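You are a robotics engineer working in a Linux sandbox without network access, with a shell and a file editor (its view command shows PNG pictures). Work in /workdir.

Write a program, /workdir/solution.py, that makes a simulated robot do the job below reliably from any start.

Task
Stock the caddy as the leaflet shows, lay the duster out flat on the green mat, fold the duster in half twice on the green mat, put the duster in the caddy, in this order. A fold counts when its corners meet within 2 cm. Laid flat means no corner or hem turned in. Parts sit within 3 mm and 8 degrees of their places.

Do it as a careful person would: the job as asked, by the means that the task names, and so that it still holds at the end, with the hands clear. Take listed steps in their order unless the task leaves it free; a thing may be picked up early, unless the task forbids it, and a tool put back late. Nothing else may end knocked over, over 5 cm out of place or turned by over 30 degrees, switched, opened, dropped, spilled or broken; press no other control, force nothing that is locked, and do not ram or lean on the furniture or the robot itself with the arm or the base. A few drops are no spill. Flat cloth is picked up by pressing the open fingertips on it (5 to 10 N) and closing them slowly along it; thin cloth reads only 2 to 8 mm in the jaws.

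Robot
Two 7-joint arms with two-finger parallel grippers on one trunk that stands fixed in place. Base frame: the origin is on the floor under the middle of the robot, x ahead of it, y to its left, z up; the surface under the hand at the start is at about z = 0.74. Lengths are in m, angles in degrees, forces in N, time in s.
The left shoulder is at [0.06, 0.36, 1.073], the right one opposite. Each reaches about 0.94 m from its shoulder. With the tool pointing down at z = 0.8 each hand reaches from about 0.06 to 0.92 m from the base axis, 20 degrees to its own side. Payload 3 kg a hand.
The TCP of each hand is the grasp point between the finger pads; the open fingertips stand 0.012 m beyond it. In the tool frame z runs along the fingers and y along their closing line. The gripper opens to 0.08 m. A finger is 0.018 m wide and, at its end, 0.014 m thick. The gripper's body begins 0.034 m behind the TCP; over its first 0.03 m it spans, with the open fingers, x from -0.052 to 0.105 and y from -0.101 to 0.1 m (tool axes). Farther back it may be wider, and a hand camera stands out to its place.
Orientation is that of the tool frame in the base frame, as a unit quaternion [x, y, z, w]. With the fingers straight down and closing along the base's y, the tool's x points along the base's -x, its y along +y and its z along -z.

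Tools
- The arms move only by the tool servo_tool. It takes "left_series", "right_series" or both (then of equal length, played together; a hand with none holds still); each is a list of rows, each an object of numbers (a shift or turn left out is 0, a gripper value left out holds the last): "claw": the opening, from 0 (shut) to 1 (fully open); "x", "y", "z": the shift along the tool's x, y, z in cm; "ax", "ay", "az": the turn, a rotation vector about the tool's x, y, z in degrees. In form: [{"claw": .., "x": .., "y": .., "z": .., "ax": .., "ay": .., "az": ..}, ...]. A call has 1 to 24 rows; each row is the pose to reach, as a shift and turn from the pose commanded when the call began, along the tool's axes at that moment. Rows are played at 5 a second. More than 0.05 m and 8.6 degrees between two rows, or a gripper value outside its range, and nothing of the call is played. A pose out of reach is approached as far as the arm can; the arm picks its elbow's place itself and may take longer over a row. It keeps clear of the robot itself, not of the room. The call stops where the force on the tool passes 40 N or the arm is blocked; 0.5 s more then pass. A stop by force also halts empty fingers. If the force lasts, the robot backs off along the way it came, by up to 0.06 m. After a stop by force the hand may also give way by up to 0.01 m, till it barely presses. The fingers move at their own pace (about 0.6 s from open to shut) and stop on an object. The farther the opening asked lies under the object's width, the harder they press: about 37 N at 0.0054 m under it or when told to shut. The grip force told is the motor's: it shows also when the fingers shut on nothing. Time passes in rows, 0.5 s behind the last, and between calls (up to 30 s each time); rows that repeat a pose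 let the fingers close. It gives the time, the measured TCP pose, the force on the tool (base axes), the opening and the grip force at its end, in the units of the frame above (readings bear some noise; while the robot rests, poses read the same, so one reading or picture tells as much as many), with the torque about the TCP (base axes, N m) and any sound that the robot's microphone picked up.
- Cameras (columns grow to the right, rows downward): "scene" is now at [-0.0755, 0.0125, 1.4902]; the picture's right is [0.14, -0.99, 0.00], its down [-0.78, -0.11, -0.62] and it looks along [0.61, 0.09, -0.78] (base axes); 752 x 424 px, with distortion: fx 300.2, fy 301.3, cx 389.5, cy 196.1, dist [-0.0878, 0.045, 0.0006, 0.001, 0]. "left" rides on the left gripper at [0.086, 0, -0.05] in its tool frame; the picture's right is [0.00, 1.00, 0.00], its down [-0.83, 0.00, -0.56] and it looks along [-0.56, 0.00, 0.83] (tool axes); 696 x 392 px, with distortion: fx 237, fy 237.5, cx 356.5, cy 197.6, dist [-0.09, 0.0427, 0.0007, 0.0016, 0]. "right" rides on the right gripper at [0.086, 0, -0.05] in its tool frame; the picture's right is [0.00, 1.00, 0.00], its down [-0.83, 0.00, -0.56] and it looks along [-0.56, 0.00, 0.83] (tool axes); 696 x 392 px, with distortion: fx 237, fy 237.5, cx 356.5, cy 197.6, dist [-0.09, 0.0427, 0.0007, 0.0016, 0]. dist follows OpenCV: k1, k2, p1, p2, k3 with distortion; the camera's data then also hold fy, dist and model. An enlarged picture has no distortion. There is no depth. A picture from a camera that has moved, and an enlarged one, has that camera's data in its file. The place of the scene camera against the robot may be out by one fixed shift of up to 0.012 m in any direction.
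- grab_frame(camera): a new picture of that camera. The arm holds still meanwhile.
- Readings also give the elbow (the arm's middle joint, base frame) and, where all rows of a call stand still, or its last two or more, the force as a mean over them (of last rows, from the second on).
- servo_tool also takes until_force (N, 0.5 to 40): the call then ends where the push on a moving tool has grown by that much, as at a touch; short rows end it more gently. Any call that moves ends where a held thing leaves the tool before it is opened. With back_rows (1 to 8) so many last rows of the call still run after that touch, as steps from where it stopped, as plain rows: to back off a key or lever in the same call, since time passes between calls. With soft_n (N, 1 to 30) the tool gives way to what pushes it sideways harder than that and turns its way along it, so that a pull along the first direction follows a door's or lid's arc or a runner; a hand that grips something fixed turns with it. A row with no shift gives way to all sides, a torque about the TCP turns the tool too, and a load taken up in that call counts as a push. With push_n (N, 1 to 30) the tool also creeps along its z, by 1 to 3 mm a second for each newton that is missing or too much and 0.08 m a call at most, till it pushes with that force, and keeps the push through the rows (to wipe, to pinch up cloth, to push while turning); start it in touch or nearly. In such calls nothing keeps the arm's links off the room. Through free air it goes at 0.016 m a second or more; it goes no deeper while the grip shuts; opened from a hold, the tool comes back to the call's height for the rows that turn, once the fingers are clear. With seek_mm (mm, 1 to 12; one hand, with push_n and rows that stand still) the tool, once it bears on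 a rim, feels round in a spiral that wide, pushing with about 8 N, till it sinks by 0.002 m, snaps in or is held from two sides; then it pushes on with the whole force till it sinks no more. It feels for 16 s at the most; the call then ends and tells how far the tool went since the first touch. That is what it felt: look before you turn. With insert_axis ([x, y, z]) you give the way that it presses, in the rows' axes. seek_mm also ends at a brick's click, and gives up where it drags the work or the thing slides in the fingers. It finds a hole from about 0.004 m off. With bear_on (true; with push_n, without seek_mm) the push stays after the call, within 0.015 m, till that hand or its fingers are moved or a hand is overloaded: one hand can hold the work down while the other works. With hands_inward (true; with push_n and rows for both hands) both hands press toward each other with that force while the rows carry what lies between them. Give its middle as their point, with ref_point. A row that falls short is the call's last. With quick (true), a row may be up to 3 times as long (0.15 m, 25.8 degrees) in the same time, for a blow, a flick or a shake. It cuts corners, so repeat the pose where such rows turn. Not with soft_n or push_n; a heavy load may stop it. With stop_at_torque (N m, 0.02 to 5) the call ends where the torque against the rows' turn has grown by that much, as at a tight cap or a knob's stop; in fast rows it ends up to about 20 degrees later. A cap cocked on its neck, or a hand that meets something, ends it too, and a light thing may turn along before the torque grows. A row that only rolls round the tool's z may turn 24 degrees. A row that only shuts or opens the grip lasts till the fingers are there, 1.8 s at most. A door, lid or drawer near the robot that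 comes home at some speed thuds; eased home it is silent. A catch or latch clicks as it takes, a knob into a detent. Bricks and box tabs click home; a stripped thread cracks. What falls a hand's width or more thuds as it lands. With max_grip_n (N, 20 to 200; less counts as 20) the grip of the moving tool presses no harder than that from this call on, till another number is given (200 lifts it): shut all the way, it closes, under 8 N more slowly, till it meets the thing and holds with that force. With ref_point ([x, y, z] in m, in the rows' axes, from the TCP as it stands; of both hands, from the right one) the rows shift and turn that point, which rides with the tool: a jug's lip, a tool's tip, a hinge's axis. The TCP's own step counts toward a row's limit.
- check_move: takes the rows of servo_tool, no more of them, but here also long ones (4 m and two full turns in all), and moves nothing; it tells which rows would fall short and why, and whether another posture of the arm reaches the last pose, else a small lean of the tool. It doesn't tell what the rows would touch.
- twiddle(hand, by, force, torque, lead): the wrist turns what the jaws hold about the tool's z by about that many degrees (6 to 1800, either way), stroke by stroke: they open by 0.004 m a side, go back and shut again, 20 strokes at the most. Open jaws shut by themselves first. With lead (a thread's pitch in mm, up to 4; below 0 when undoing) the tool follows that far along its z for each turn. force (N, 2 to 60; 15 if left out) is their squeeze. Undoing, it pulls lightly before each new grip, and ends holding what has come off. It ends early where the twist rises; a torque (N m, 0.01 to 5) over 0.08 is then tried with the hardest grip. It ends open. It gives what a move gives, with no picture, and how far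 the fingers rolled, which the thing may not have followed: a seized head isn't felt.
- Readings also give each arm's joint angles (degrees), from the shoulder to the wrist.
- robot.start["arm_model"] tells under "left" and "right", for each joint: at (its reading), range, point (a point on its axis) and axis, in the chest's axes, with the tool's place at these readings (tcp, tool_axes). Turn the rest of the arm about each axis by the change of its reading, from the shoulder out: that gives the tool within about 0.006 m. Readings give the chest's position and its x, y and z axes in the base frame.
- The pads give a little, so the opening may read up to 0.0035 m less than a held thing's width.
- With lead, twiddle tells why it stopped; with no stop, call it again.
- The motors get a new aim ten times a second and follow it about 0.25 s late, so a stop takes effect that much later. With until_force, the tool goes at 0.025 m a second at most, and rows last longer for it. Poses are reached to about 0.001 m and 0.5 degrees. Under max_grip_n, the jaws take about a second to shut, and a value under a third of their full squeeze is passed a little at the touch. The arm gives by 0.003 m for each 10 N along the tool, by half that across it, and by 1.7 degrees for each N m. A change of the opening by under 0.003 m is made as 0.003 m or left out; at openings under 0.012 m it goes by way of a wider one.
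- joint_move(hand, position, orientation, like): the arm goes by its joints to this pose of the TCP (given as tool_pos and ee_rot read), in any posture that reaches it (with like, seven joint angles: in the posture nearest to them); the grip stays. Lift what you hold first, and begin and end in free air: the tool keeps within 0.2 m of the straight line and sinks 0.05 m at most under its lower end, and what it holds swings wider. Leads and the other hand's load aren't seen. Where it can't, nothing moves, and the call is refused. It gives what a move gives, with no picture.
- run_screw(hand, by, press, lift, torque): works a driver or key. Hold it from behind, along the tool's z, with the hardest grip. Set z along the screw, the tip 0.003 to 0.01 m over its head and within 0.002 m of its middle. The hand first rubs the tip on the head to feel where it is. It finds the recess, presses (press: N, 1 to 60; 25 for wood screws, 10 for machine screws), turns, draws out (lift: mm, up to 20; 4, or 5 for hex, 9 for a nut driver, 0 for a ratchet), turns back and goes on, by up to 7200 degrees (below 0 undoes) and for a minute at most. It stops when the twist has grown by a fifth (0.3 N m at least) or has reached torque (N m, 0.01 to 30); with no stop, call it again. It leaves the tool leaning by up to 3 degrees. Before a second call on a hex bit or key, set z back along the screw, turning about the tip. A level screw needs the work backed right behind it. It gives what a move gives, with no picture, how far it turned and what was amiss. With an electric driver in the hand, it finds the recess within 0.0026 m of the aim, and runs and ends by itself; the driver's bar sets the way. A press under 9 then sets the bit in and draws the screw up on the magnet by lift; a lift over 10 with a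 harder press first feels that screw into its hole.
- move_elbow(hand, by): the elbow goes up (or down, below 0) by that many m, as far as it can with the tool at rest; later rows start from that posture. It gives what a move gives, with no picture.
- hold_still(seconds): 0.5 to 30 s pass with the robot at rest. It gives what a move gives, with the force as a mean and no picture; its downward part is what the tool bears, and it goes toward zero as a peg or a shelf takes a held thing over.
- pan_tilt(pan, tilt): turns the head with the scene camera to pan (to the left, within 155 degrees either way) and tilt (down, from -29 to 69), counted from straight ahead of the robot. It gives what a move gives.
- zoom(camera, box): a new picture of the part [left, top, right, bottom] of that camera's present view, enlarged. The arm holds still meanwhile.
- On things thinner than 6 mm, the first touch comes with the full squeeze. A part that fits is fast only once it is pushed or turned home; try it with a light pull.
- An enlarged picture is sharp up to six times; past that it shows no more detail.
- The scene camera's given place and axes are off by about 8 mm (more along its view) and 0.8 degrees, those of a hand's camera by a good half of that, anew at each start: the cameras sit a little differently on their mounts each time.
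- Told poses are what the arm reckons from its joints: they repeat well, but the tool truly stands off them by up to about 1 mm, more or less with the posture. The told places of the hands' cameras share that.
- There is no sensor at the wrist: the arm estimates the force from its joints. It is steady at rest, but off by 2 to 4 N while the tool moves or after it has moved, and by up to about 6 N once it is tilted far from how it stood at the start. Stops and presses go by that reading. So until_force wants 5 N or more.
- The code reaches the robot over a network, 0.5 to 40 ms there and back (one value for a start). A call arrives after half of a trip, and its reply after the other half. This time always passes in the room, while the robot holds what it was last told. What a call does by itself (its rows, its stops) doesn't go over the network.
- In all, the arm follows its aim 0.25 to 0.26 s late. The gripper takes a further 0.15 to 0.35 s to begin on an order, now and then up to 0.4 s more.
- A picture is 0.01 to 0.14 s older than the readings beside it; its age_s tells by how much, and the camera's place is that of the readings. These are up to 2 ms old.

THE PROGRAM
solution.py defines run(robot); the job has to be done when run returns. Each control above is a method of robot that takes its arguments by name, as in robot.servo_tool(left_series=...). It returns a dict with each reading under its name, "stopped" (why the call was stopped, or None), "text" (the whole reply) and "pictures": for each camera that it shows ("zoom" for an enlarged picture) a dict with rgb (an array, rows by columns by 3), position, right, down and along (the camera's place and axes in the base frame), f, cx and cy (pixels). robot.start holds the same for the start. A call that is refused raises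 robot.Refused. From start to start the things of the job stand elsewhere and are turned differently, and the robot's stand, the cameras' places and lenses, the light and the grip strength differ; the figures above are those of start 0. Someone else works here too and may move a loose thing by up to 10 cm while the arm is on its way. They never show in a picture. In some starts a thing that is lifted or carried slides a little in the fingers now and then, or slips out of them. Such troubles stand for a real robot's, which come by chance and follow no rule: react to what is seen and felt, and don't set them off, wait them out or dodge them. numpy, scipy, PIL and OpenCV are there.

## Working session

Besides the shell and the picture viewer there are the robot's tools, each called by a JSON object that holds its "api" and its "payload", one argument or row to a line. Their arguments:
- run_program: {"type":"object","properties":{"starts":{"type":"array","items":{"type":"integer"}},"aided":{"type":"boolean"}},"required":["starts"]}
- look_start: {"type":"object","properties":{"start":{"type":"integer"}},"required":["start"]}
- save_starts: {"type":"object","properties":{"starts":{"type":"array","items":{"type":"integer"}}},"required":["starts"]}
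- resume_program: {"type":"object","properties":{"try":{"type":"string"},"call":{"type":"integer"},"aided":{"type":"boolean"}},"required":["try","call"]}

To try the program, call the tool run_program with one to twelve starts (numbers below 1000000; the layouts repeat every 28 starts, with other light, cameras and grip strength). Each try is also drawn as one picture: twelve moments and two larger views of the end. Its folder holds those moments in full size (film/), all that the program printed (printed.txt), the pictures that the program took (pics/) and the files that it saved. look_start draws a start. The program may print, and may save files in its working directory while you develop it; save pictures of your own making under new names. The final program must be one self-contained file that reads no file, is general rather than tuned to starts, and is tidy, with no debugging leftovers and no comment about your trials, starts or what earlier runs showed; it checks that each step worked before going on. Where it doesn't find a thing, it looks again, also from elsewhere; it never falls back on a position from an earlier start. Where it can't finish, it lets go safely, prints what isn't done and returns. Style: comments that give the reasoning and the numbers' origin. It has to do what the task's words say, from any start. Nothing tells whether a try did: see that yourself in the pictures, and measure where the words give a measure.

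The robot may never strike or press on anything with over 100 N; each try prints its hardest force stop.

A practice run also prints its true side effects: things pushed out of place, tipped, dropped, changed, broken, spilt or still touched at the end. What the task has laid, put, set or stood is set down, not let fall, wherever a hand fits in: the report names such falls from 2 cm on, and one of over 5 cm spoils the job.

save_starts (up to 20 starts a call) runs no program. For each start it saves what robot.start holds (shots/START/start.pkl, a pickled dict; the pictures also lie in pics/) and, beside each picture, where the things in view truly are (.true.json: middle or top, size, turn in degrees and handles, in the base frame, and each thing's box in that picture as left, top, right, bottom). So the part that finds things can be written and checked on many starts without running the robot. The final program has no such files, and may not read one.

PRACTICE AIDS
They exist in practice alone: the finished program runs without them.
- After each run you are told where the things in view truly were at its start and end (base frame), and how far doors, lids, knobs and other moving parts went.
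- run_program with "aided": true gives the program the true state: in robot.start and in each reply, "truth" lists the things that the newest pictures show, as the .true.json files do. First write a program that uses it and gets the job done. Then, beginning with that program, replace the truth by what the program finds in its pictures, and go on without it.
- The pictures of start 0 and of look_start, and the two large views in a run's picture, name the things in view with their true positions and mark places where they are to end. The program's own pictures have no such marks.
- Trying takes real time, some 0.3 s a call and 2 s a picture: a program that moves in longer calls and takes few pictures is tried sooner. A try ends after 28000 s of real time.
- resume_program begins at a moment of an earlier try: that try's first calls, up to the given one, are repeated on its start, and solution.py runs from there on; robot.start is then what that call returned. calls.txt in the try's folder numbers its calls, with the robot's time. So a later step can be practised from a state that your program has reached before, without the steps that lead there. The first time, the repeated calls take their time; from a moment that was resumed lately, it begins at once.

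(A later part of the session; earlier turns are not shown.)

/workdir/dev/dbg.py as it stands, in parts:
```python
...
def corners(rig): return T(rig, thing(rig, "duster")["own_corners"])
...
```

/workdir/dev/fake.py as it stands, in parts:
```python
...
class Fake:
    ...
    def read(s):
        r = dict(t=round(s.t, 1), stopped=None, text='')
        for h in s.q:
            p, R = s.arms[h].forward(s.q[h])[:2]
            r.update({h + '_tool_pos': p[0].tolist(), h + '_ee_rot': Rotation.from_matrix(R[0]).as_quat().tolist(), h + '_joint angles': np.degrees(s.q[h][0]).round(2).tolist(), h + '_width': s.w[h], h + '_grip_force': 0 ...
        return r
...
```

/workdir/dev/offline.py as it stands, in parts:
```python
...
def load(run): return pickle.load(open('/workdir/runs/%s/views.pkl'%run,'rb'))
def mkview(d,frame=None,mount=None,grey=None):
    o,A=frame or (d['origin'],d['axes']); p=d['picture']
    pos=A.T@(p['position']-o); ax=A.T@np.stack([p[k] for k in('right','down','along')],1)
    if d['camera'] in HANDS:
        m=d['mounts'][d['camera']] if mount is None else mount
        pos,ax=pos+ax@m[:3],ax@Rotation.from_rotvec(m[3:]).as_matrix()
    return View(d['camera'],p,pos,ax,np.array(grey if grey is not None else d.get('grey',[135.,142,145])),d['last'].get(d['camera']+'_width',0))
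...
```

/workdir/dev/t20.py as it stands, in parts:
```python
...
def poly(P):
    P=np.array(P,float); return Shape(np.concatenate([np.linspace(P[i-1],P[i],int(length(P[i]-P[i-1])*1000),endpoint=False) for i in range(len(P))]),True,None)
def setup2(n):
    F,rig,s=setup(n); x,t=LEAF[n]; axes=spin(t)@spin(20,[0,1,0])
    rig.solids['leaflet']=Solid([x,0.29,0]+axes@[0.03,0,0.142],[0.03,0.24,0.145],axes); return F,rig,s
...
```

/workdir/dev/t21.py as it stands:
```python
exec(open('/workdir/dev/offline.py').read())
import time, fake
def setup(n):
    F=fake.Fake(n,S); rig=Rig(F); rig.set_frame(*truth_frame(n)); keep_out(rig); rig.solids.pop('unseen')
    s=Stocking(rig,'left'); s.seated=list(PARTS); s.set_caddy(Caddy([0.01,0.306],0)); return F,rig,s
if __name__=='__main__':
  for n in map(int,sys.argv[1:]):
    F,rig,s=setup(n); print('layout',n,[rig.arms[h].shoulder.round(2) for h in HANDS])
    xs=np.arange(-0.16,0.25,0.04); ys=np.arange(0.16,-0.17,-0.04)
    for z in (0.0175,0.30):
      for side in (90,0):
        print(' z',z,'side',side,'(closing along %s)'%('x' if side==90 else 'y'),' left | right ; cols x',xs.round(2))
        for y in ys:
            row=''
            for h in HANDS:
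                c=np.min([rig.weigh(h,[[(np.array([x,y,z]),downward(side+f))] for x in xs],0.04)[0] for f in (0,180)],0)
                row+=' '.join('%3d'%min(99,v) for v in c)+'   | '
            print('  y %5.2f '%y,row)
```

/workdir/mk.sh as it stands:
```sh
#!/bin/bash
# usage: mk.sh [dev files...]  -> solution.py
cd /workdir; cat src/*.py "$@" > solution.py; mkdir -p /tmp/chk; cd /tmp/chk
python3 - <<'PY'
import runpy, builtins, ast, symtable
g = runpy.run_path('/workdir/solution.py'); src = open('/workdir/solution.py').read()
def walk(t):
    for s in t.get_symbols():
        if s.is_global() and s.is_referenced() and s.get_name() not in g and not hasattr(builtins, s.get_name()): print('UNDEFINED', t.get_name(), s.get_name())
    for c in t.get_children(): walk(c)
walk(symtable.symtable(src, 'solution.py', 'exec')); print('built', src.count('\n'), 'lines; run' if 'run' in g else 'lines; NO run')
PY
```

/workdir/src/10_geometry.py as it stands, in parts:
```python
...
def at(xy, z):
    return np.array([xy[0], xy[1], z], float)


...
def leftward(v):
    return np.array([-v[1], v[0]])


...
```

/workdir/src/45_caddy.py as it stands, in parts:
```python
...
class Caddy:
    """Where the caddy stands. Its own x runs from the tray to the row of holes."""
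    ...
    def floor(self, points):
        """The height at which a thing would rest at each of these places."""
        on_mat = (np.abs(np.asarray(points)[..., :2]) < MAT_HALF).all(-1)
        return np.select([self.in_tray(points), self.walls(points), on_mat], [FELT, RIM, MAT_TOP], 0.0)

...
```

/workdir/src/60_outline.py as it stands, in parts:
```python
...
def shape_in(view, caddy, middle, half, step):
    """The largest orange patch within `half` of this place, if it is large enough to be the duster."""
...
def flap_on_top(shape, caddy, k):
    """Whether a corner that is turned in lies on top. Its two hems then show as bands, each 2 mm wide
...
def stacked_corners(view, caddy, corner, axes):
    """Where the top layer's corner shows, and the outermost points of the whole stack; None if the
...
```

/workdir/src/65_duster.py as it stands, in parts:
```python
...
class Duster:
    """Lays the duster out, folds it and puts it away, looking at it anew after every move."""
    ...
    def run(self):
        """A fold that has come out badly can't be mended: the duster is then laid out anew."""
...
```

```bash
cd /workdir; cat src/40_table.py src/45_caddy.py
```

```text
# --------------------------------------------------------------------------------- the table

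def mat_in(view):
    """Middle and heading of the mat in a picture of the room, or None."""
    step = 0.004
    grid = level_grid([0.5, 0], [0.55, 0.9], MAT_TOP, step)
    rgb, seen = view.colours(grid)
    green = ndimage.binary_opening(seen & (greenness(rgb) > 0.1 * rgb.sum(-1)), iterations=2)
    for blob in itertools.islice(blobs(green), 3):
        corners = cv2.boxPoints(cv2.minAreaRect(grid[blob][:, :2].astype(np.float32))).astype(float)
        sides = corners[1] - corners[0], corners[2] - corners[1]
        if all(0.28 < length(side) < 0.38 for side in sides) and blob.sum() * step ** 2 > 0.06:
            # Of the mat's four headings, the table's x is the one that points away from the robot.
            middle = corners.mean(0)
            return middle, heading(middle) + wrap(heading(sides[0]) - heading(middle), 90)
    return None


def find_table(rig):
    """Set the table's frame roughly, from the head's camera."""
    found = mat_in(rig.view("scene", rig.robot.start["pictures"]["scene"]))
    for pan in (0, 30, -30, 60, -60):
        if found:
            break
        for hand in HANDS:
            rig.park(hand)
        rig.call("pan_tilt", pan=pan, tilt=52)
        found = mat_in(rig.look("scene"))
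    if not found:
        raise Unfinished("the green mat is nowhere to be seen")
    rig.shift_frame(at(found[0], 0), found[1])
    keep_out(rig)


def keep_out(rig):
    """Behind the table stands the wall, and the benches to either side carry other people's work
    and leaflets; on the right it is an amplifier, low at its near corner. Until the caddy's half of
    the table has been looked at, it counts as full up to the height of the tallest part."""
    rig.solids.update({"wall": block([0.47, 0.6], [-1.5, 1.5], 1.5),
                       "chassis": block([0.106, 0.47], [-1.5, -0.225], 0.05),
                       "valves": block([0.09, 0.47], [-1.5, -0.29], 0.16),
                       "transformer": block([0.18, 0.47], [-1.5, -0.23], 0.13),
                       "right leaflet": block([0.29, 0.47], [-1.5, -0.2], 0.275),
                       "left bench": block([-0.2, 0.47], [0.56, 1.5], 0.05),
                       "left leaflet": block([0.25, 0.47], [0.56, 1.5], 0.275),
                       "leaflet": block([0.185, 0.47], [0.05, 0.53], 0.275),
                       "unseen": block([-0.2, 0.47], [0.18, 0.56], 0.1)})


def mat_edges(view, reach):
    """Points of the mat's outline that show in the view, each with its side's outward normal."""
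    normals = np.repeat([[1.0, 0, 0], [0, 1, 0], [-1, 0, 0], [0, -1, 0]], 20, 0)
    along = np.cross(UP, normals) * np.tile(np.linspace(-0.92, 0.92, 20), 4)[:, None]
    points = (normals + along) * at(MAT_HALF, 0) + MAT_TOP * UP
    offsets = edge_offsets(view, points, normals, reach, greenness, 20)
    found = np.isfinite(offsets)
    return (points + normals * offsets[:, None])[found], normals[found]


def fit_mount(views, mount, reach, move_mat):
    """The camera's shift and turn, and the mat's, that best line up the mat's edges in all views."""
    sights = []
    for view in views:
        points, normals = mat_edges(view, reach)
        sights.append((view, (points - view.position) @ view.axes, normals))
    # Expected errors: the camera's as told; the mat's as left by the head's camera.
    spread = np.r_[[0.005] * 3, [0.01] * 3, [0.02, 0.02, 2.0] if move_mat else [3e-4, 3e-4, 0.05]]

    def misses(x):
        out = []
        for view, rays, normals in sights:
            origin = view.position + view.axes @ x[:3] - at(x[6:8], 0)
            rays = rays @ (view.axes @ Rotation.from_rotvec(x[3:6]).as_matrix()).T
            points = (origin + rays * ((MAT_TOP - origin[2]) / rays[:, 2:])) @ spin(x[8])
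            out.append((points * normals).sum(1) - np.abs(normals[:, :2]) @ MAT_HALF)
        return np.concatenate(out)

    x = least_squares(lambda x: np.r_[soften(misses(x) / (reach / 6)), (x + np.r_[mount, 0, 0, 0]) / spread],
                      np.zeros(9), x_scale=spread).x
    return x, np.abs(misses(x))


def calibrate(rig, hand, move_mat):
    """Find how a hand's camera really sits, from views of the mat with the wrist rolled widely.

    The told place is out by some 5 mm, which is more than the play of the parts in their holes."""
    for far in (0.36, 0.32, 0.40):
        # Far views tell the camera's turn; near ones, of one corner from both sides, tell its shift.
        tours = [[vantage([0, -0.06, 0], far, side - roll, 0), vantage(corner, 0.18, side - roll, 0), vantage([0, 0, 0], far, side, 15),
                  vantage(corner, 0.18, side + roll, 0), vantage([0, 0.12, 0], far, side + roll, 0)]
                 for side in range(0, 360, 20) for roll in (-75, 75) for corner in ([-0.13, -0.14, 0], [0.13, 0.14, 0], [-0.13, 0.14, 0])]
        cost, q = rig.weigh(hand, tours)
        best = np.argmin(cost + rig.effort(hand, q[:, 0]))
        views = []
        for pose, posture in zip(tours[best], q[best]):
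            rig.travel(hand, pose, posture, opening=FULL_OPENING)
            views.append(rig.look(hand))
        for reach in (0.04, 0.015, 0.006, 0.005):
            x, misses = fit_mount(views, rig.mounts[hand], reach, move_mat)
            rig.mounts[hand] = rig.mounts[hand] + x[:6]
            if move_mat:
                rig.shift_frame(at(x[6:8], 0), x[8])
            views = [rig.view(hand, view.picture) for view in views]
        if len(misses) > 110 and np.median(misses) < 0.001:
            # The table is lighter than the mat by these factors, whatever the camera's colour cast.
            rgb, seen = views[2].colours(level_grid([0, 0], MAT_HALF, MAT_TOP, 0.01))
            rig.greys[hand] = np.median(rgb[seen & (greenness(rgb) > 20)], 0) * [1.75, 1.27, 1.56]
            return [rig.view(hand, view.picture) for view in views]
    raise Unfinished("the %s camera can't be lined up with the mat" % hand)


# ------------------------------------------------------------------------ caddy and leaflet

class Caddy:
    """Where the caddy stands. Its own x runs from the tray to the row of holes."""

    TRAY_MIDDLE, TRAY_HALF = np.array([-0.025, 0.0]), np.array([0.097, 0.099])

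    def __init__(self, middle, turn):
        self.middle, self.turn = np.array(middle, float), turn

    def place(self, local, z):
        local = np.asarray(local)
        xy = self.middle + local @ spin(self.turn)[:2, :2].T
        return np.concatenate([xy, np.full(local.shape[:-1] + (1,), z)], -1)

    def hole(self, part):
        return self.place([HOLE_ROW, part.hole], RIM)

    def solids(self):
        """The rack with the holes, and the tray's three other walls."""
        pieces = {"rack": ([HOLE_ROW, 0], [0.028, CADDY_HALF[1]]), "near wall": ([0.003 - CADDY_HALF[0], 0], [0.003, CADDY_HALF[1]]),
                  "left wall": ([0, CADDY_HALF[1] - 0.003], [CADDY_HALF[0], 0.003]),
                  "right wall": ([0, 0.003 - CADDY_HALF[1]], [CADDY_HALF[0], 0.003])}
        return {name: Solid(self.place(middle, RIM / 2), at(half, RIM / 2), spin(self.turn)) for name, (middle, half) in pieces.items()}

    def local(self, points):
        return (np.asarray(points)[..., :2] - self.middle) @ spin(self.turn)[:2, :2]

    def in_tray(self, points, margin=0.0):
        return (np.abs(self.local(points) - self.TRAY_MIDDLE) < self.TRAY_HALF - margin).all(-1)

    def walls(self, points, margin=0.0):
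        """Which of the places are on the wood round the tray."""
        return (np.abs(self.local(points)) < CADDY_HALF + margin).all(-1) & ~self.in_tray(points, margin)

    def floor(self, points):
        """The height at which a thing would rest at each of these places."""
        on_mat = (np.abs(np.asarray(points)[..., :2]) < MAT_HALF).all(-1)
        return np.select([self.in_tray(points), self.walls(points), on_mat], [FELT, RIM, MAT_TOP], 0.0)

    @classmethod
    def pattern(cls, local):
        """1 where the top of the caddy is wood, 0 in the tray, in the holes and around it."""
        wood = (np.abs(local) < CADDY_HALF).all(-1) & ~(np.abs(local - cls.TRAY_MIDDLE) < cls.TRAY_HALF).all(-1)
        for part in PARTS:
            wood &= np.linalg.norm(local - [HOLE_ROW, part.hole], axis=-1) > girth(part) + PLAY
        return wood.astype(np.float32)


def woodness(rgb):
    """High on the caddy's lit top; low in its holes, on felt, table and mat."""
    return np.clip(rgb[..., 0] - np.maximum(rgb[..., 2], 0.8 * rgb[..., 1]), 0, 45)


def caddy_in(views):
    """The caddy's rough place, by matching the pattern of its top; None if it isn't in view."""
    step = 0.003
    grid = level_grid([0.03, 0.25], [0.33, 0.42], RIM, step)
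    total, count = np.zeros((2,) + grid.shape[:2], np.float32)
    for view in views:
        rgb, seen = view.colours(grid)
        total += np.minimum(woodness(rgb) / 20, 1) * seen
        count += seen
    image = total / np.maximum(count, 1)
    local = level_grid([0, 0], 0.15, 0, step)[..., :2]
    best = 0.45, None
    for turn in np.arange(-40, 41, 2.0):
        pattern = Caddy.pattern(local @ spin(turn)[:2, :2])
        match = cv2.matchTemplate(image, pattern, cv2.TM_CCOEFF) / (pattern.var() * pattern.size)
        i, j = np.unravel_index(np.argmax(match), match.shape)
        if match[i, j] > best[0]:
            best = match[i, j], Caddy(grid[i + len(local) // 2, j + len(local) // 2, :2], turn)
    return best[1]


def refine_caddy(caddy, view, empty, hidden=None):
    """The caddy's exact place from the rims of its empty holes and the edges of the rack round
    them; None if these aren't where `caddy` has them. `hidden` tells which points are covered."""
    local, outward = [], []
    for part in empty:
        half = girth(part) + PLAY
        for angle in np.arange(0, 360, 15.0):
            out, edge = way(angle), way(angle) * half
            if part.square:
                out = way(90 * round(angle / 90))
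                edge = out * half + leftward(out) * wrap(angle, 90) / 60 * half
            local.append([HOLE_ROW, part.hole] + edge)
            outward.append(-out)
    for s in np.linspace(-1, 1, 15):
        local += [[CADDY_HALF[0], 0.095 * s], [0.072, 0.085 * s], [0.1 + 0.02 * s, -CADDY_HALF[1]]]
        outward += [[1, 0], [-1, 0], [0, -1]]
    local, outward = np.array(local), np.array(outward, float)
    for reach in (0.005, 0.003, 0.002):
        points, normals = caddy.place(local, RIM), np.c_[outward, np.zeros(len(local))] @ spin(caddy.turn).T
        offsets = edge_offsets(view, points, normals, reach, woodness, 10, run=0.0008)
        free = view.pixels(points)[1] & (True if hidden is None else ~hidden(points))
        found = np.isfinite(offsets) & free
        if found.sum() < max(20, 0.3 * free.sum()):
            return None
        arms = points[found, :2] - caddy.middle
        # The unknowns: shift, turn, and by how much blur makes the wood look wider all round.
        slopes = np.c_[normals[found, :2], np.radians(arms[:, 0] * normals[found, 1] - arms[:, 1] * normals[found, 0]), np.ones(len(arms))]
        fit = least_squares(lambda x: np.r_[soften((slopes @ x - offsets[found]) / (reach / 6)), x / [0.005, 0.005, 1, 0.0005]],
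                            np.zeros(4), x_scale=[0.001, 0.001, 0.3, 0.001])
        caddy = Caddy(caddy.middle + fit.x[:2], caddy.turn + fit.x[2])
    return caddy if np.median(np.abs(slopes @ fit.x - offsets[found])) < 0.0006 else None


def locate_caddy(rig, hand, views, empty):
    """Find the caddy in these views (or new ones), and measure it from close above its holes."""
    for target, distance in (([0.02, 0.33, 0], 0.38), ([0.02, 0.2, 0], 0.42), ([0.05, 0.36, 0], 0.42)):
        caddy = caddy_in(views) if views else None
        if caddy:
            view = look_from(rig, [hand], caddy.place([HOLE_ROW, 0], RIM), 0.24)
            rack = caddy.place(level_grid([HOLE_ROW, 0], [0.06, 0.12], 0, 0.06)[..., :2], RIM)
            caddy = refine_caddy(caddy, rig.zoom(view, rack), empty)
        if caddy:
            return caddy
        views = [look_from(rig, [hand], target, distance)]
    raise Unfinished("the caddy can't be found")


def leaflet_in(views):
    """The leaflet's board as a solid, from the line where its white foot meets the table.

    The board is 0.42 wide and 0.265 high, and leans back by 20 degrees. None if no such line shows."""
    def whiteness(points):
        total, count = np.zeros((2,) + points.shape[:-1])
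        for view in views:
            rgb, seen = view.colours(points)
            total += np.clip(rgb.min(-1) / view.grey.min() - 1, 0, 0.25) * seen
            count += seen
        return total / np.maximum(count, 1)

    slope = np.array([math.tan(math.radians(20)), 0, 1])
    x, turn, y = np.meshgrid(np.arange(0.15, 0.38, 0.002), np.arange(-12, 13.0), np.linspace(-0.16, 0.16, 25), indexing="ij")
    foot = np.stack([x - y * np.tan(np.radians(turn)), 0.29 + y, 0 * x], -1)
    step = (whiteness(foot + 0.006 * slope + [0.001, 0, 0]) - whiteness(foot - [0.004, 0, 0])).mean(-1)
    i, j = np.unravel_index(np.argmax(step), step.shape)
    if step[i, j] < 0.06:
        return None
    axes = spin(turn[i, j, 0]) @ spin(20, [0, 1, 0])
    return Solid([x[i, j, 0], 0.29, 0] + axes @ [0.03, 0, 0.142], [0.03, 0.24, 0.145], axes)
```

```bash
cd /workdir; cat src/55_stock.py
```

```text
# ------------------------------------------------------------------------ stocking the caddy

class Stocking:
    """Puts the parts in their holes one after the other, and keeps track of where they all are."""

    FIELD = np.array([0.04, 0.37]), np.array([0.24, 0.19])   # middle and half size of the caddy's part of the table
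    SURE, PLAIN = 0.3, 0.45                                  # scores of find_part: the least that is believed, and one beyond doubt
    SLIDE = 0.025                                            # how far a part can slide down the pads and still be held
    HOME = 0.015                                             # a part that is this deep in its hole drops the rest of the way
    CARRY = 0.1                                              # m/s: slow enough for a part that slips to land on its foot

    def __init__(self, rig, hand):
        self.rig, self.hand = rig, hand
        self.caddy, self.places, self.seated = None, {}, []
        self.held = None    # the part in the hand, in the tool's frame
        self.grips = None   # the tool's axes and the posture for taking that part, and for putting it in
        self.duds = []      # what has looked faintly like a part and has turned out to be none
        self.failed = []    # the tool's poses with which a part couldn't be seen or gripped

    def run(self):
        self.survey()
        for _ in range(30):
            if not self.empty():
                return
            part = self.empty()[0]
            if part.name not in self.places:
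                self.search(part)
            expected = self.places[part.name]
            placed = self.approach(expected)
            if placed is None:
                self.distrust(expected)
                done = self.forget(part)
            elif not placed.upright():
                done = self.stand_up(placed)
            elif placed.sunk > 0.01 and length(placed.foot[:2] - self.caddy.hole(part)[:2]) < 0.004:
                done = self.check_seat(part)
            else:
                done = self.take(placed) and self.insert(part) and self.check_seat(part)
            if not done:
                self.survey()
        raise Unfinished("the %s won't go into its hole" % self.empty()[0].name)

    # What is where.

    def empty(self):
        return [part for part in PARTS if part not in self.seated]

    def note(self, placed):
        self.places[placed.part.name] = placed
        self.rig.solids.update(placed.solids())

    def forget(self, part):
        self.places.pop(part.name, None)
        for i in range(len(part.sections)):
            self.rig.solids.pop((part.name, i), None)

    def distrust(self, placed):
        if placed.score < self.PLAIN and not placed.upright():
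            self.duds.append(placed)

    def others(self, part):
        """The solids in which the part can't be."""
        places = [placed for placed in self.places.values() if placed.part != part] + [dud for dud in self.duds if dud.part == part]
        return [solid for placed in places for solid in placed.solids().values()]

    def set_caddy(self, caddy):
        self.caddy = caddy
        self.rig.solids.update(caddy.solids())
        for part in self.seated:
            self.note(Placed(part, at(caddy.hole(part), FELT), spin(caddy.turn), RIM - FELT))

    def look_over(self, middle, half):
        """Wide and enlarged views of a field from three sides, since parts hide each other."""
        wide, enlarged = [], []
        corners = [at(middle + half * [x, y], z) for x in (-1, 1) for y in (-1, 1) for z in (0, 0.09)]
        for side in (-90, 180, 90):
            wide.append(look_from(self.rig, [self.hand], at(middle, 0.02), 0.42, side + np.arange(-30, 31, 15), (0, 10), FULL_OPENING))
            enlarged.append(self.rig.zoom(wide[-1], corners))
        return wide, enlarged

    def best_place(self, part, views, middle, half):
        """Upright if it is plainly seen so; else upright or fallen, whichever fits better."""
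        placed = find_part(part, views, self.caddy, middle, half, self.others(part))
        if placed.score < 0.6:
            fallen = find_part(part, views, self.caddy, middle, half, self.others(part), fallen=True)
            placed = fallen if fallen.score > 1.15 * placed.score else placed
        return placed if placed.score > self.SURE else None

    def survey(self):
        rig = self.rig
        wide, enlarged = self.look_over(self.FIELD[0], self.FIELD[1] - 0.03)
        rig.solids["leaflet"] = leaflet_in(wide) or rig.solids["leaflet"]
        self.set_caddy(locate_caddy(rig, self.hand, wide, self.empty()))
        # A part that has been stood on the mat is out of these views, and keeps its place.
        sought = [part for part in self.empty() if part.name not in self.places or self.places[part.name].foot[1] > MAT_HALF[1]]
        for part in sought:
            self.forget(part)
        for part in sought:
            placed = self.best_place(part, enlarged, *self.FIELD)
            if placed:
                self.note(placed)
        rig.solids.pop("unseen", None)

    def follow_caddy(self):
        """Look whether the caddy, with no empty hole left to measure it by, has been moved."""
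        view = look_from(self.rig, [self.hand], at(self.caddy.middle, 0), 0.42, opening=FULL_OPENING)
        caddy = caddy_in([view])
        if caddy and (length(caddy.middle - self.caddy.middle) > 0.008 or abs(caddy.turn - self.caddy.turn) > 4):
            self.set_caddy(caddy)

    def search(self, part):
        """Look for a part that the survey has missed: again, and then wherever it may have rolled."""
        found, half = [], np.array([0.2, 0.18])
        for middle in np.array([[0, 0.02], [-0.08, 0.4], [0.16, 0.38], [0.28, 0.05], [0, 0.62]]):
            found += filter(None, [self.best_place(part, self.look_over(middle, half - 0.03)[1], middle, half)])
            if found and found[-1].score > self.PLAIN:
                break
        if not found:
            raise Unfinished("the %s can't be found" % part.name)
        self.note(max(found, key=lambda placed: placed.score))

    # Taking a part.

    @staticmethod
    def gape(part, room=0.007):
        return 2 * (girth(part) + room)

    def repeats(self, poses, within):
        """How often each of the poses has failed before, give or take this many degrees."""
        return np.array([sum(length(p - q) < 0.012 and angle_between(R, S) < within for q, S in self.failed) for p, R in poses])

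    def plan(self, placed):
        """The tool's axes for taking an upright part and for putting it in, with a posture for each."""
        rig, part, best = self.rig, placed.part, None
        own = [(part.name, i) for i in range(len(part.sections))]
        grip, seat = placed.point(part.grip), at(self.caddy.hole(part), FELT + part.grip)
        takes = heading(placed.axes[:, 0]) + np.arange(0, 360, 90 if part.square else 15)
        # The camera goes on the side of the empty holes, from where it sees into the hole.
        puts = self.caddy.turn + np.arange(-180, 1, 90 if part.square else 15)
        for lean in (0, -10, 10, -18, 18, -25, 25):
            take, q_take = rig.weigh(self.hand, [[(grip + rise * UP, downward(side, lean)) for rise in (0.07, 0.015, 0)] for side in takes],
                                     self.gape(part), own + list(self.caddy.solids()))
            put, q_put = rig.weigh(self.hand, [[(seat + rise * UP, downward(side, lean)) for rise in (0.05, 0.015, 0)] for side in puts],
                                   self.gape(part, 0.004), own + list(self.caddy.solids()))
            # Seen across the table's near edge, a part doesn't stand out from the floor and the robot.
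            doubts = 3 * self.repeats([(grip, downward(side, lean)) for side in takes], 35) + 1.5 * (grip[0] - 0.07 * np.cos(np.radians(takes)) < TABLE[0, 0])
            cost = (take + doubts)[:, None] + put + 0.2 * np.abs(q_take[:, None, 0, 6] - q_put[:, 0, 6]) + 0.04 * abs(lean) + (abs(lean) > 20)
            cost += 20 * ((take[:, None] > 10) + (put > 10))
            i, j = np.unravel_index(np.argmin(cost), cost.shape)
            if best is None or cost[i, j] < best[0]:
                best = cost[i, j], (downward(takes[i], lean), q_take[i, 0]), (downward(puts[j], lean), q_put[j, 0])
        return best[1:]

    def approach(self, placed):
        """Measure the part from just above it. It may have been moved meanwhile, and so may its
        neighbours; then the hand goes on to where it is now. None if it isn't to be seen there."""
        rig, part = self.rig, placed.part
        for _ in range(4):
            if placed.upright():
                (R, posture), _ = self.grips = self.plan(placed)
                rig.travel(self.hand, (placed.point(stature(part)) - 0.05 * R[:, 2], R), posture, opening=self.gape(part))
                view = rig.look(self.hand)
            else:
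                view = look_from(rig, [self.hand], placed.point(stature(part) / 2), 0.2, opening=FULL_OPENING)
            seen = self.best_place(part, [rig.zoom(view, placed.hull(0.02))], placed.point(stature(part) / 2)[:2], np.full(2, 0.03))
            if seen is None or seen.score < self.PLAIN or seen.upright() != placed.upright():
                wider = self.best_place(part, [view], placed.foot[:2], np.full(2, 0.12))
                seen = wider if seen is None or (wider and wider.score > seen.score) else seen
            if seen is None or (seen.score < self.PLAIN and placed.upright() and not seen.upright()):
                self.failed.append((placed.point(part.grip), rig.pose(self.hand)[1]))
                return None
            self.note(seen)
            settled = length(seen.foot - placed.foot) < 0.008 and seen.upright() == placed.upright()
            for neighbour in self.empty()[1:]:
                near = find_part(neighbour, [view], self.caddy, seen.foot[:2], np.full(2, 0.07), self.others(neighbour))
                known = self.places.get(neighbour.name)
                if near.score > 0.55 and (known is None or length(near.foot - known.foot) > 0.012):
                    self.note(near)
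                    settled = False
            placed = seen
            if settled:
                return placed
        return None

    def holds(self, part):
        """The pads give by up to 3.5 mm, and the thinnest place that is gripped is a cap."""
        return self.rig.opening(self.hand) > 2 * part.sections[-1][2] - 0.0045

    def grasp(self, placed, pose, width):
        """Close the fingers on the part at this pose, lift it clear of the caddy and keep hold of it."""
        rig, hand, part = self.rig, self.hand, placed.part
        above = at(pose[0], max(pose[0][2] + 0.03, placed.hull()[:, 2].max() + TIP + 0.012))
        stopped = rig.glide({hand: [(above, pose[1])]}, 0.15, width + 0.014) or rig.glide({hand: [pose]}, 0.025, ease=1, until_force=12)
        if stopped or not rig.reached(hand, pose, 0.008):
            self.failed.append(pose)
            return self.let_go(part)
        rig.set_opening([hand], 0, 6)
        if not self.holds(part) or rig.opening(hand) > width + 0.003:
            self.failed.append(pose)
            self.distrust(placed)
            return self.let_go(part)
        self.forget(part)
        p, R = rig.pose(hand)
        # The fingers centre the part between them.
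        self.held = Placed(part, placed.foot + R[:, 1] * (R[:, 1] @ (p - placed.foot)), placed.axes).moved((p, R), (np.zeros(3), np.eye(3)))
        rig.loads[hand] = np.r_[self.held.hull(), self.held.hull() - self.SLIDE * R[2]]
        rig.glide({hand: [(p + (max(placed.sunk, 0) + 0.03) * UP, R)]}, self.CARRY)
        return self.holds(part) or self.let_go(part)

    def take(self, placed):
        R = self.grips[0][0]
        if placed.part.square:
            R = spin(wrap(heading(placed.axes[:, 0]) - heading(R[:, 0]), 90)) @ R
        return self.grasp(placed, (placed.point(placed.part.grip), R), 2 * girth(placed.part))

    def let_go(self, part, room=0.004):
        """Open a little, so as not to touch the neighbours, and rise. Always False."""
        rig, hand = self.rig, self.hand
        rig.set_opening([hand], min(max(self.gape(part, room), rig.opening(hand) + 0.005), FULL_OPENING), 5)
        rig.loads[hand] = np.zeros((0, 3))
        p, R = rig.pose(hand)
        rig.glide({hand: [(at(p, max(p[2] + 0.02, 0.14)), R)]}, 0.15)
        return False

    # Putting it in.

    def in_hand(self):
        return self.held.moved((np.zeros(3), np.eye(3)), self.rig.pose(self.hand))

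    def tool_for(self, foot):
        """The tool's pose at which the held part stands upright with its foot there."""
        held, (p, R) = self.in_hand(), self.rig.pose(self.hand)
        turn = Rotation.align_vectors([UP], [held.axes[:, 2]])[0].as_matrix()
        if held.part.square:
            turn = spin(wrap(self.caddy.turn - heading(turn @ held.axes[:, 0]), 90)) @ turn
        return foot + turn @ (p - held.foot), turn @ R

    def measure(self, part, doubt):
        """Find the held part and its hole in one picture, so that the camera's errors cancel."""
        rig, hand = self.rig, self.hand
        expected, hole = self.in_hand(), self.caddy.hole(part)
        wide = rig.look(hand)
        view = rig.zoom(wide, np.r_[expected.hull(0.01), hole + 0.04 * level_grid([0, 0], 1, 0, 1).reshape(-1, 3)])
        opening, view.opening = view.opening, FULL_OPENING   # the part hides the fingers, not they the part
        held = find_in_hand(expected, view, rig.pose(hand)[1], doubt)
        self.held = held.moved(rig.pose(hand), (np.zeros(3), np.eye(3)))
        view.opening = opening
        caddy = refine_caddy(self.caddy, view, self.empty(), lambda points: held.covers(view, points))
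        if caddy:
            self.set_caddy(caddy)
        return caddy is not None

    def insert(self, part):
        rig, hand = self.rig, self.hand
        for _ in range(3):
            R, posture = self.grips[1]
            rig.travel(hand, (self.caddy.hole(part) + (self.SLIDE + 0.005) * UP - R @ self.held.foot, R), posture, speed=self.CARRY)
            if not self.holds(part):
                return self.let_go(part)
            if self.measure(part, 0.002):
                break
            # The caddy isn't where it stood: find it again, and plan anew for that place.
            self.set_caddy(locate_caddy(rig, hand, [], self.empty()))
            self.grips = self.grips[0], self.replan(part)
        # Errors lie mostly along the camera's line of sight, so later tries are staggered that way.
        for nudge in (0, 0, 0.002, -0.002):
            rig.glide({hand: [self.tool_for(self.caddy.hole(part) + 0.007 * UP)]}, 0.05)
            if not self.holds(part):
                return self.let_go(part)
            self.measure(part, 0.001)
            foot = self.caddy.hole(part) + nudge * at(unit(rig.pose(hand)[1][:2, 0]), 0)
            rig.glide({hand: [self.tool_for(foot + 0.003 * UP)]}, 0.05, ease=1, rest=1)
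            rig.glide({hand: [self.tool_for(at(foot, FELT - 0.003))]}, 0.012, ease=1, until_force=6)
            if self.holds(part) and self.depth() < self.HOME:
                down = rig.pose(hand)[1].T @ -UP
                if self.depth() < 0.005:
                    # It stands on the rim, which tells how high its foot is in the hand.
                    self.held.foot -= 0.7 * self.depth() * down
                rig.call("servo_tool", **{hand + "_series": [{}] * 2}, push_n=8, seek_mm=3, insert_axis=down.tolist())
            if not self.holds(part) or self.depth() >= self.HOME:
                done = self.holds(part)
                self.let_go(part)
                return done
            p, R = rig.pose(hand)
            rig.glide({hand: [(p + (self.depth() + 0.004) * UP, R)]}, 0.05)
        self.put_down(part)
        return False

    def depth(self):
        return RIM - self.in_hand().foot[2]

    def replan(self, part):
        """The tool's axes and posture for putting the held part into its hole, at the lean it has."""
        lean = math.degrees(math.asin(self.held.axes[0, 2]))
        turns = [downward(side, lean) for side in self.caddy.turn + np.arange(-180, 1, 90 if part.square else 15)]
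        seat = at(self.caddy.hole(part), FELT + part.grip)
        cost, q = self.rig.weigh(self.hand, [[(seat + rise * UP, R) for rise in (0.05, 0)] for R in turns], self.gape(part, 0.004),
                                 list(self.caddy.solids()))
        return turns[np.argmin(cost)], q[np.argmin(cost), 0]

    def check_seat(self, part):
        """See that the part stands in its hole, all the way down."""
        rig = self.rig
        expected = Placed(part, at(self.caddy.hole(part), FELT), spin(self.caddy.turn), RIM - FELT)
        view = rig.zoom(rig.look(self.hand), expected.hull(0.01))
        fitted = fit_part(expected, [view], np.diag([0.002, 0.002, 0.002, 0, 0, 0])[:3])
        if fitted.score < 0.5 or length(fitted.foot - expected.foot) > 0.005:
            return False
        self.seated.append(part)
        self.set_caddy(self.caddy)
        return True

    # A part that has fallen over or is held badly is stood on the mat, and taken anew from there.

    def put_down(self, part):
        rig, hand = self.rig, self.hand
        foot = np.array([-0.05, 0.08, MAT_TOP])
        p, R = self.tool_for(foot)
        rig.travel(hand, (p + 0.03 * UP, R), speed=self.CARRY)
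        self.set_on_foot(part, foot)

    def set_on_foot(self, part, foot):
        """Lower the held part till it touches, open, and draw the fingers back along themselves."""
        rig, hand = self.rig, self.hand
        if not self.holds(part):
            return self.let_go(part)
        rig.glide({hand: [self.tool_for(foot + 0.012 * UP)]}, 0.05)
        rig.glide({hand: [self.tool_for(foot - 0.008 * UP)]}, 0.012, ease=1, until_force=5)
        self.note(Placed(part, at(self.in_hand().foot, foot[2]), spin(heading(rig.pose(hand)[1][:, 1]))))
        rig.set_opening([hand], self.gape(part, 0.015), 5)
        rig.loads[hand] = np.zeros((0, 3))
        p, R = rig.pose(hand)
        back = p - 0.05 * R[:, 2]
        rig.glide({hand: [(back, R), (at(back, 0.18), R), (at(back, 0.2), downward(heading(R[:, 1]) + 90))]}, 0.15)
        return True

    @staticmethod
    def tipping_grips(placed):
        """Grips on a fallen part after which a quarter turn of the hand stands it up: across it, with
        the camera at its top end and the fingers pointing a little towards its foot. The plug, 0.052
        out and 0.045 back, then comes to be lowest, and has to stay above the foot."""
        heights, side = placed.part.sections[0][1] * np.array([0.8, 0.95, 0.65]), heading(placed.axes[:, 2])
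        return [(placed.point(height), downward(side, -lean)) for height, lean in itertools.product(heights, (15, 22, 8))
                if height + way(lean) @ [-0.052, 0.045] > 0.001]

    def pick_up(self, placed):
        """Take a fallen part from above, so that it can be stood up if there is room for that. If not, as
        by a wall, any grip across it or from end to end will do. Returns the grip's kind, or False."""
        rig, part, side = self.rig, placed.part, heading(placed.axes[:, 2])
        options = [(p, R, 2 * girth(part), "tipping", 0) for p, R in self.tipping_grips(placed)]
        for share, lean, off in itertools.product((0.65, 0.45, 0.95, 0.25), (0, -18, 18, 30), (0, 180)):
            options.append((placed.point(share * part.sections[0][1]), downward(side + off, lean), 2 * girth(part), "across", 4))
        if stature(part) < FULL_OPENING - 0.005:
            for aside, lean, off in itertools.product((0, -0.005, 0.005), (0, -15, 15, -28, 28), (-90, 90)):
                options.append((placed.point(stature(part) / 2) + at(aside * way(side + 90), 0), downward(side + off, lean), stature(part), "along", 120 * stature(part)))
        lowest = self.caddy.floor(placed.point(stature(part) / 2)) + 0.0165
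        paths = [[(at(p, max(p[2], lowest)) + rise * UP, R) for rise in (0.06, 0.02, 0)] for p, R, *_ in options]
        ignore = [(part.name, i) for i in range(len(part.sections))] + ["left bench"]
        costs, postures = np.zeros(len(options)), np.zeros((len(options), 3, 7))
        for width in {option[2] for option in options}:
            mine = [i for i, option in enumerate(options) if option[2] == width]
            costs[mine], postures[mine] = rig.weigh(self.hand, [paths[i] for i in mine], min(width + 0.014, FULL_OPENING), ignore)
        costs += 20 * (costs > 9) + 25 * self.repeats([path[-1] for path in paths], 20) + 0.01 * np.arange(len(costs))
        best = np.argmin(costs + [option[4] for option in options])
        _, _, width, kind, _ = options[best]
        rig.travel(self.hand, paths[best][0], postures[best, 0], opening=width + 0.014)
        return self.grasp(placed, paths[best][-1], width) and kind

    def stand_up(self, placed):
        """Tip the hand up by a quarter turn, till it points nearly level and the part is upright. A part
        that can't be gripped for that is first laid on the mat, turned so that it can."""
        rig, hand, part, arm = self.rig, self.hand, placed.part, self.rig.arms[self.hand]
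        kind = self.pick_up(placed)
        if not kind:
            return False
        paths, R = [], rig.pose(hand)[1]
        for x, y, turn in itertools.product((-0.09, 0, 0.09), (0.08, -0.02), range(0, 360, 20)):
            turns = [spin(turn) @ R @ spin(tip, [0, 1, 0]) for tip in ((0, 30, 60, 90) if kind == "tipping" else (0,))]
            lowest = (self.held.hull() @ turns[-1].T)[:, 2].min()
            paths.append([(np.array([x, y, 0.13]), S) for S in turns] + [(np.array([x, y, MAT_TOP - lowest]), turns[-1])])
        cost, q = rig.weigh(hand, paths, self.gape(part, 0.015))
        cost += 300 * np.maximum(0, 0.015 - (arm.balls(q[:, -1])[:, 8:, 2] - arm.RADII[8:]).min(1))
        if kind != "tipping":
            cost += rig.weigh(hand, [self.tipping_grips(self.held.moved((np.zeros(3), np.eye(3)), path[-1]))[:1] for path in paths])[0]
        best = np.argmin(cost + rig.effort(hand, q[:, 0]))
        path = paths[best]
        rig.travel(hand, path[0], q[best, 0], speed=self.CARRY)
        if not self.holds(part):
            return self.let_go(part)
        rig.glide({hand: path[:-1] + [(path[-1][0] + 0.02 * UP, path[-1][1])]}, self.CARRY)
        if kind == "tipping":
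            return self.set_on_foot(part, at(self.in_hand().foot, MAT_TOP))
        rig.glide({hand: [(path[-1][0] - 0.004 * UP, path[-1][1])]}, 0.012, ease=1, until_force=5)
        self.note(self.in_hand())
        self.let_go(part)
        return True
```

```bash
cd /workdir; cat > dev/t72.py <<'E'
src=open('/workdir/dev/t20.py').read().split("for n in map")[0]; exec(src)
os.chdir('/tmp')
for n in map(int,sys.argv[1:]):
    F,rig,s=setup2(n); d=Duster(rig,s); rig.n=0; d.has_cloth=lambda h: True; s.follow_caddy=lambda: None
    K=np.array([[-1,-1],[1,-1],[1,1],[-1,1]]); looks=[0]
    def look(e):
        c=d.creases; looks[0]+=1
        d.shape=poly(K*.1275) if not c else poly(K*[.064,.1275]@np.array([c[0],leftward(c[0])])) if len(c)==1 else poly(K*.064@np.array(c)+([-.03,.31] if e[1]>.2 else 0))
        if not c and looks[0]<4: d.shape=poly([[-.1275,-.1275],[.1275,-.1275],[.1275,.08],[.08,.1275],[-.1275,.1275]])
        return d.shape
    d.look=look; S.flap_on_top=lambda *a: True; calls=[0]
    def oc():
        calls[0]+=1; c=d.shape.corners[np.argmin(d.shape.corners@sum(d.creases))]; p=np.array([at(c,0.003)]*4); p[0]+=at(d.creases[1]*(0.02 if calls[0]%2 else 0.002),0.008); return p
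    d.open_corner=oc
    _r=d.reach
    def r(*a,**k):
        h=_r(*a,**k); print(sys._getframe(1).f_code.co_name,h,end='; '); return h
    d.reach=r
    d.run(); print(n,'done',F.t,F.short[:3])
E
python3 dev/t72.py 7 4 2>&1 | tail; cat > dev/t73.py <<'E'
exec(open('/workdir/dev/offline.py').read())
C=Caddy([0.01,0.306],0)
V=[d for d in load('087_start97') if 'held' in d]
for n in range(7,19):
    d=V[n]; t=[t for t in d['truth'] if t['name']=='duster'][0]; K=(np.array(t['own_corners'])-d['origin'])@d['axes']; v=mkview(d)
    s=shape_in(v,C,K.mean(0)[:2],[0.2,0.2],0.001); print(n,[(round(s.shortfalls[k],3),bool(flap_on_top(s,C,k))) for k in range(4) if s.shortfalls[k]>0.015])
A=load('087_start28'); 
for i,d in enumerate(A):
    if 'creases' in d:
        u,v,c=d['creases']; r=stacked_corners(mkview(d),C,at(c,C.floor(c)+0.001),np.array([u,v])); print(np.round(np.array(r)*1000))
E
python3 dev/t73.py
```

```text
open_flaps right; smooth right; unroll right; iron left; iron left; iron right; iron left; iron left; iron right; pat left; pat left; nudge left; pat left; pat left; dab left; dab left; dab left; pat left; pat left; nudge left; pat left; pat left; 7 done 356.499999999991 []
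open_flaps right; smooth right; unroll right; iron left; iron right; iron right; iron left; iron right; iron left; pat right; pat right; nudge right; pat right; pat right; dab left; dab right; dab right; pat right; pat right; nudge right; pat right; pat right; 4 done 348.29999999999137 []
7 []
8 [(np.float64(0.029), True)]
9 [(np.float64(0.037), True)]
10 [(np.float64(0.036), False)]
11 [(np.float64(0.035), False)]
12 [(np.float64(0.034), False)]
13 [(np.float64(0.035), True)]
14 [(np.float64(0.035), True)]
15 [(np.float64(0.034), True)]
16 [(np.float64(0.019), False), (np.float64(0.03), True)]
17 [(np.float64(0.036), False)]
18 [(np.float64(0.034), False)]
[[ -50. -115.    3.]
 [ -59. -109.    3.]
 [ -58. -112.    3.]
 [ -52. -119.    3.]]
[[-88. 282.   7.]
 [-88. 269.   7.]
 [-88. 268.   7.]
 [-77. 262.   7.]]
```

```bash
cd /workdir; ./mk.sh; cp -r src src_bak_088; grep -nE "open\(|pickle|DEV|log\(|print" solution.py
```

```text
UNDEFINED top side
UNDEFINED top x
UNDEFINED top y
built 2446 lines; run
152:        self.shades = np.log(cv2.GaussianBlur(self.rgb, (0, 0), 0.6) / np.float32(grey) + 0.08)
184:            off = self.shades - np.log(np.float32(colour) + 0.08)
1641:    shades = np.moveaxis(np.log(view.colours(grid)[0] + 8), -1, 0)
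2444:        print("Not done: %s, because %s." % (left_to_do, reason))
```

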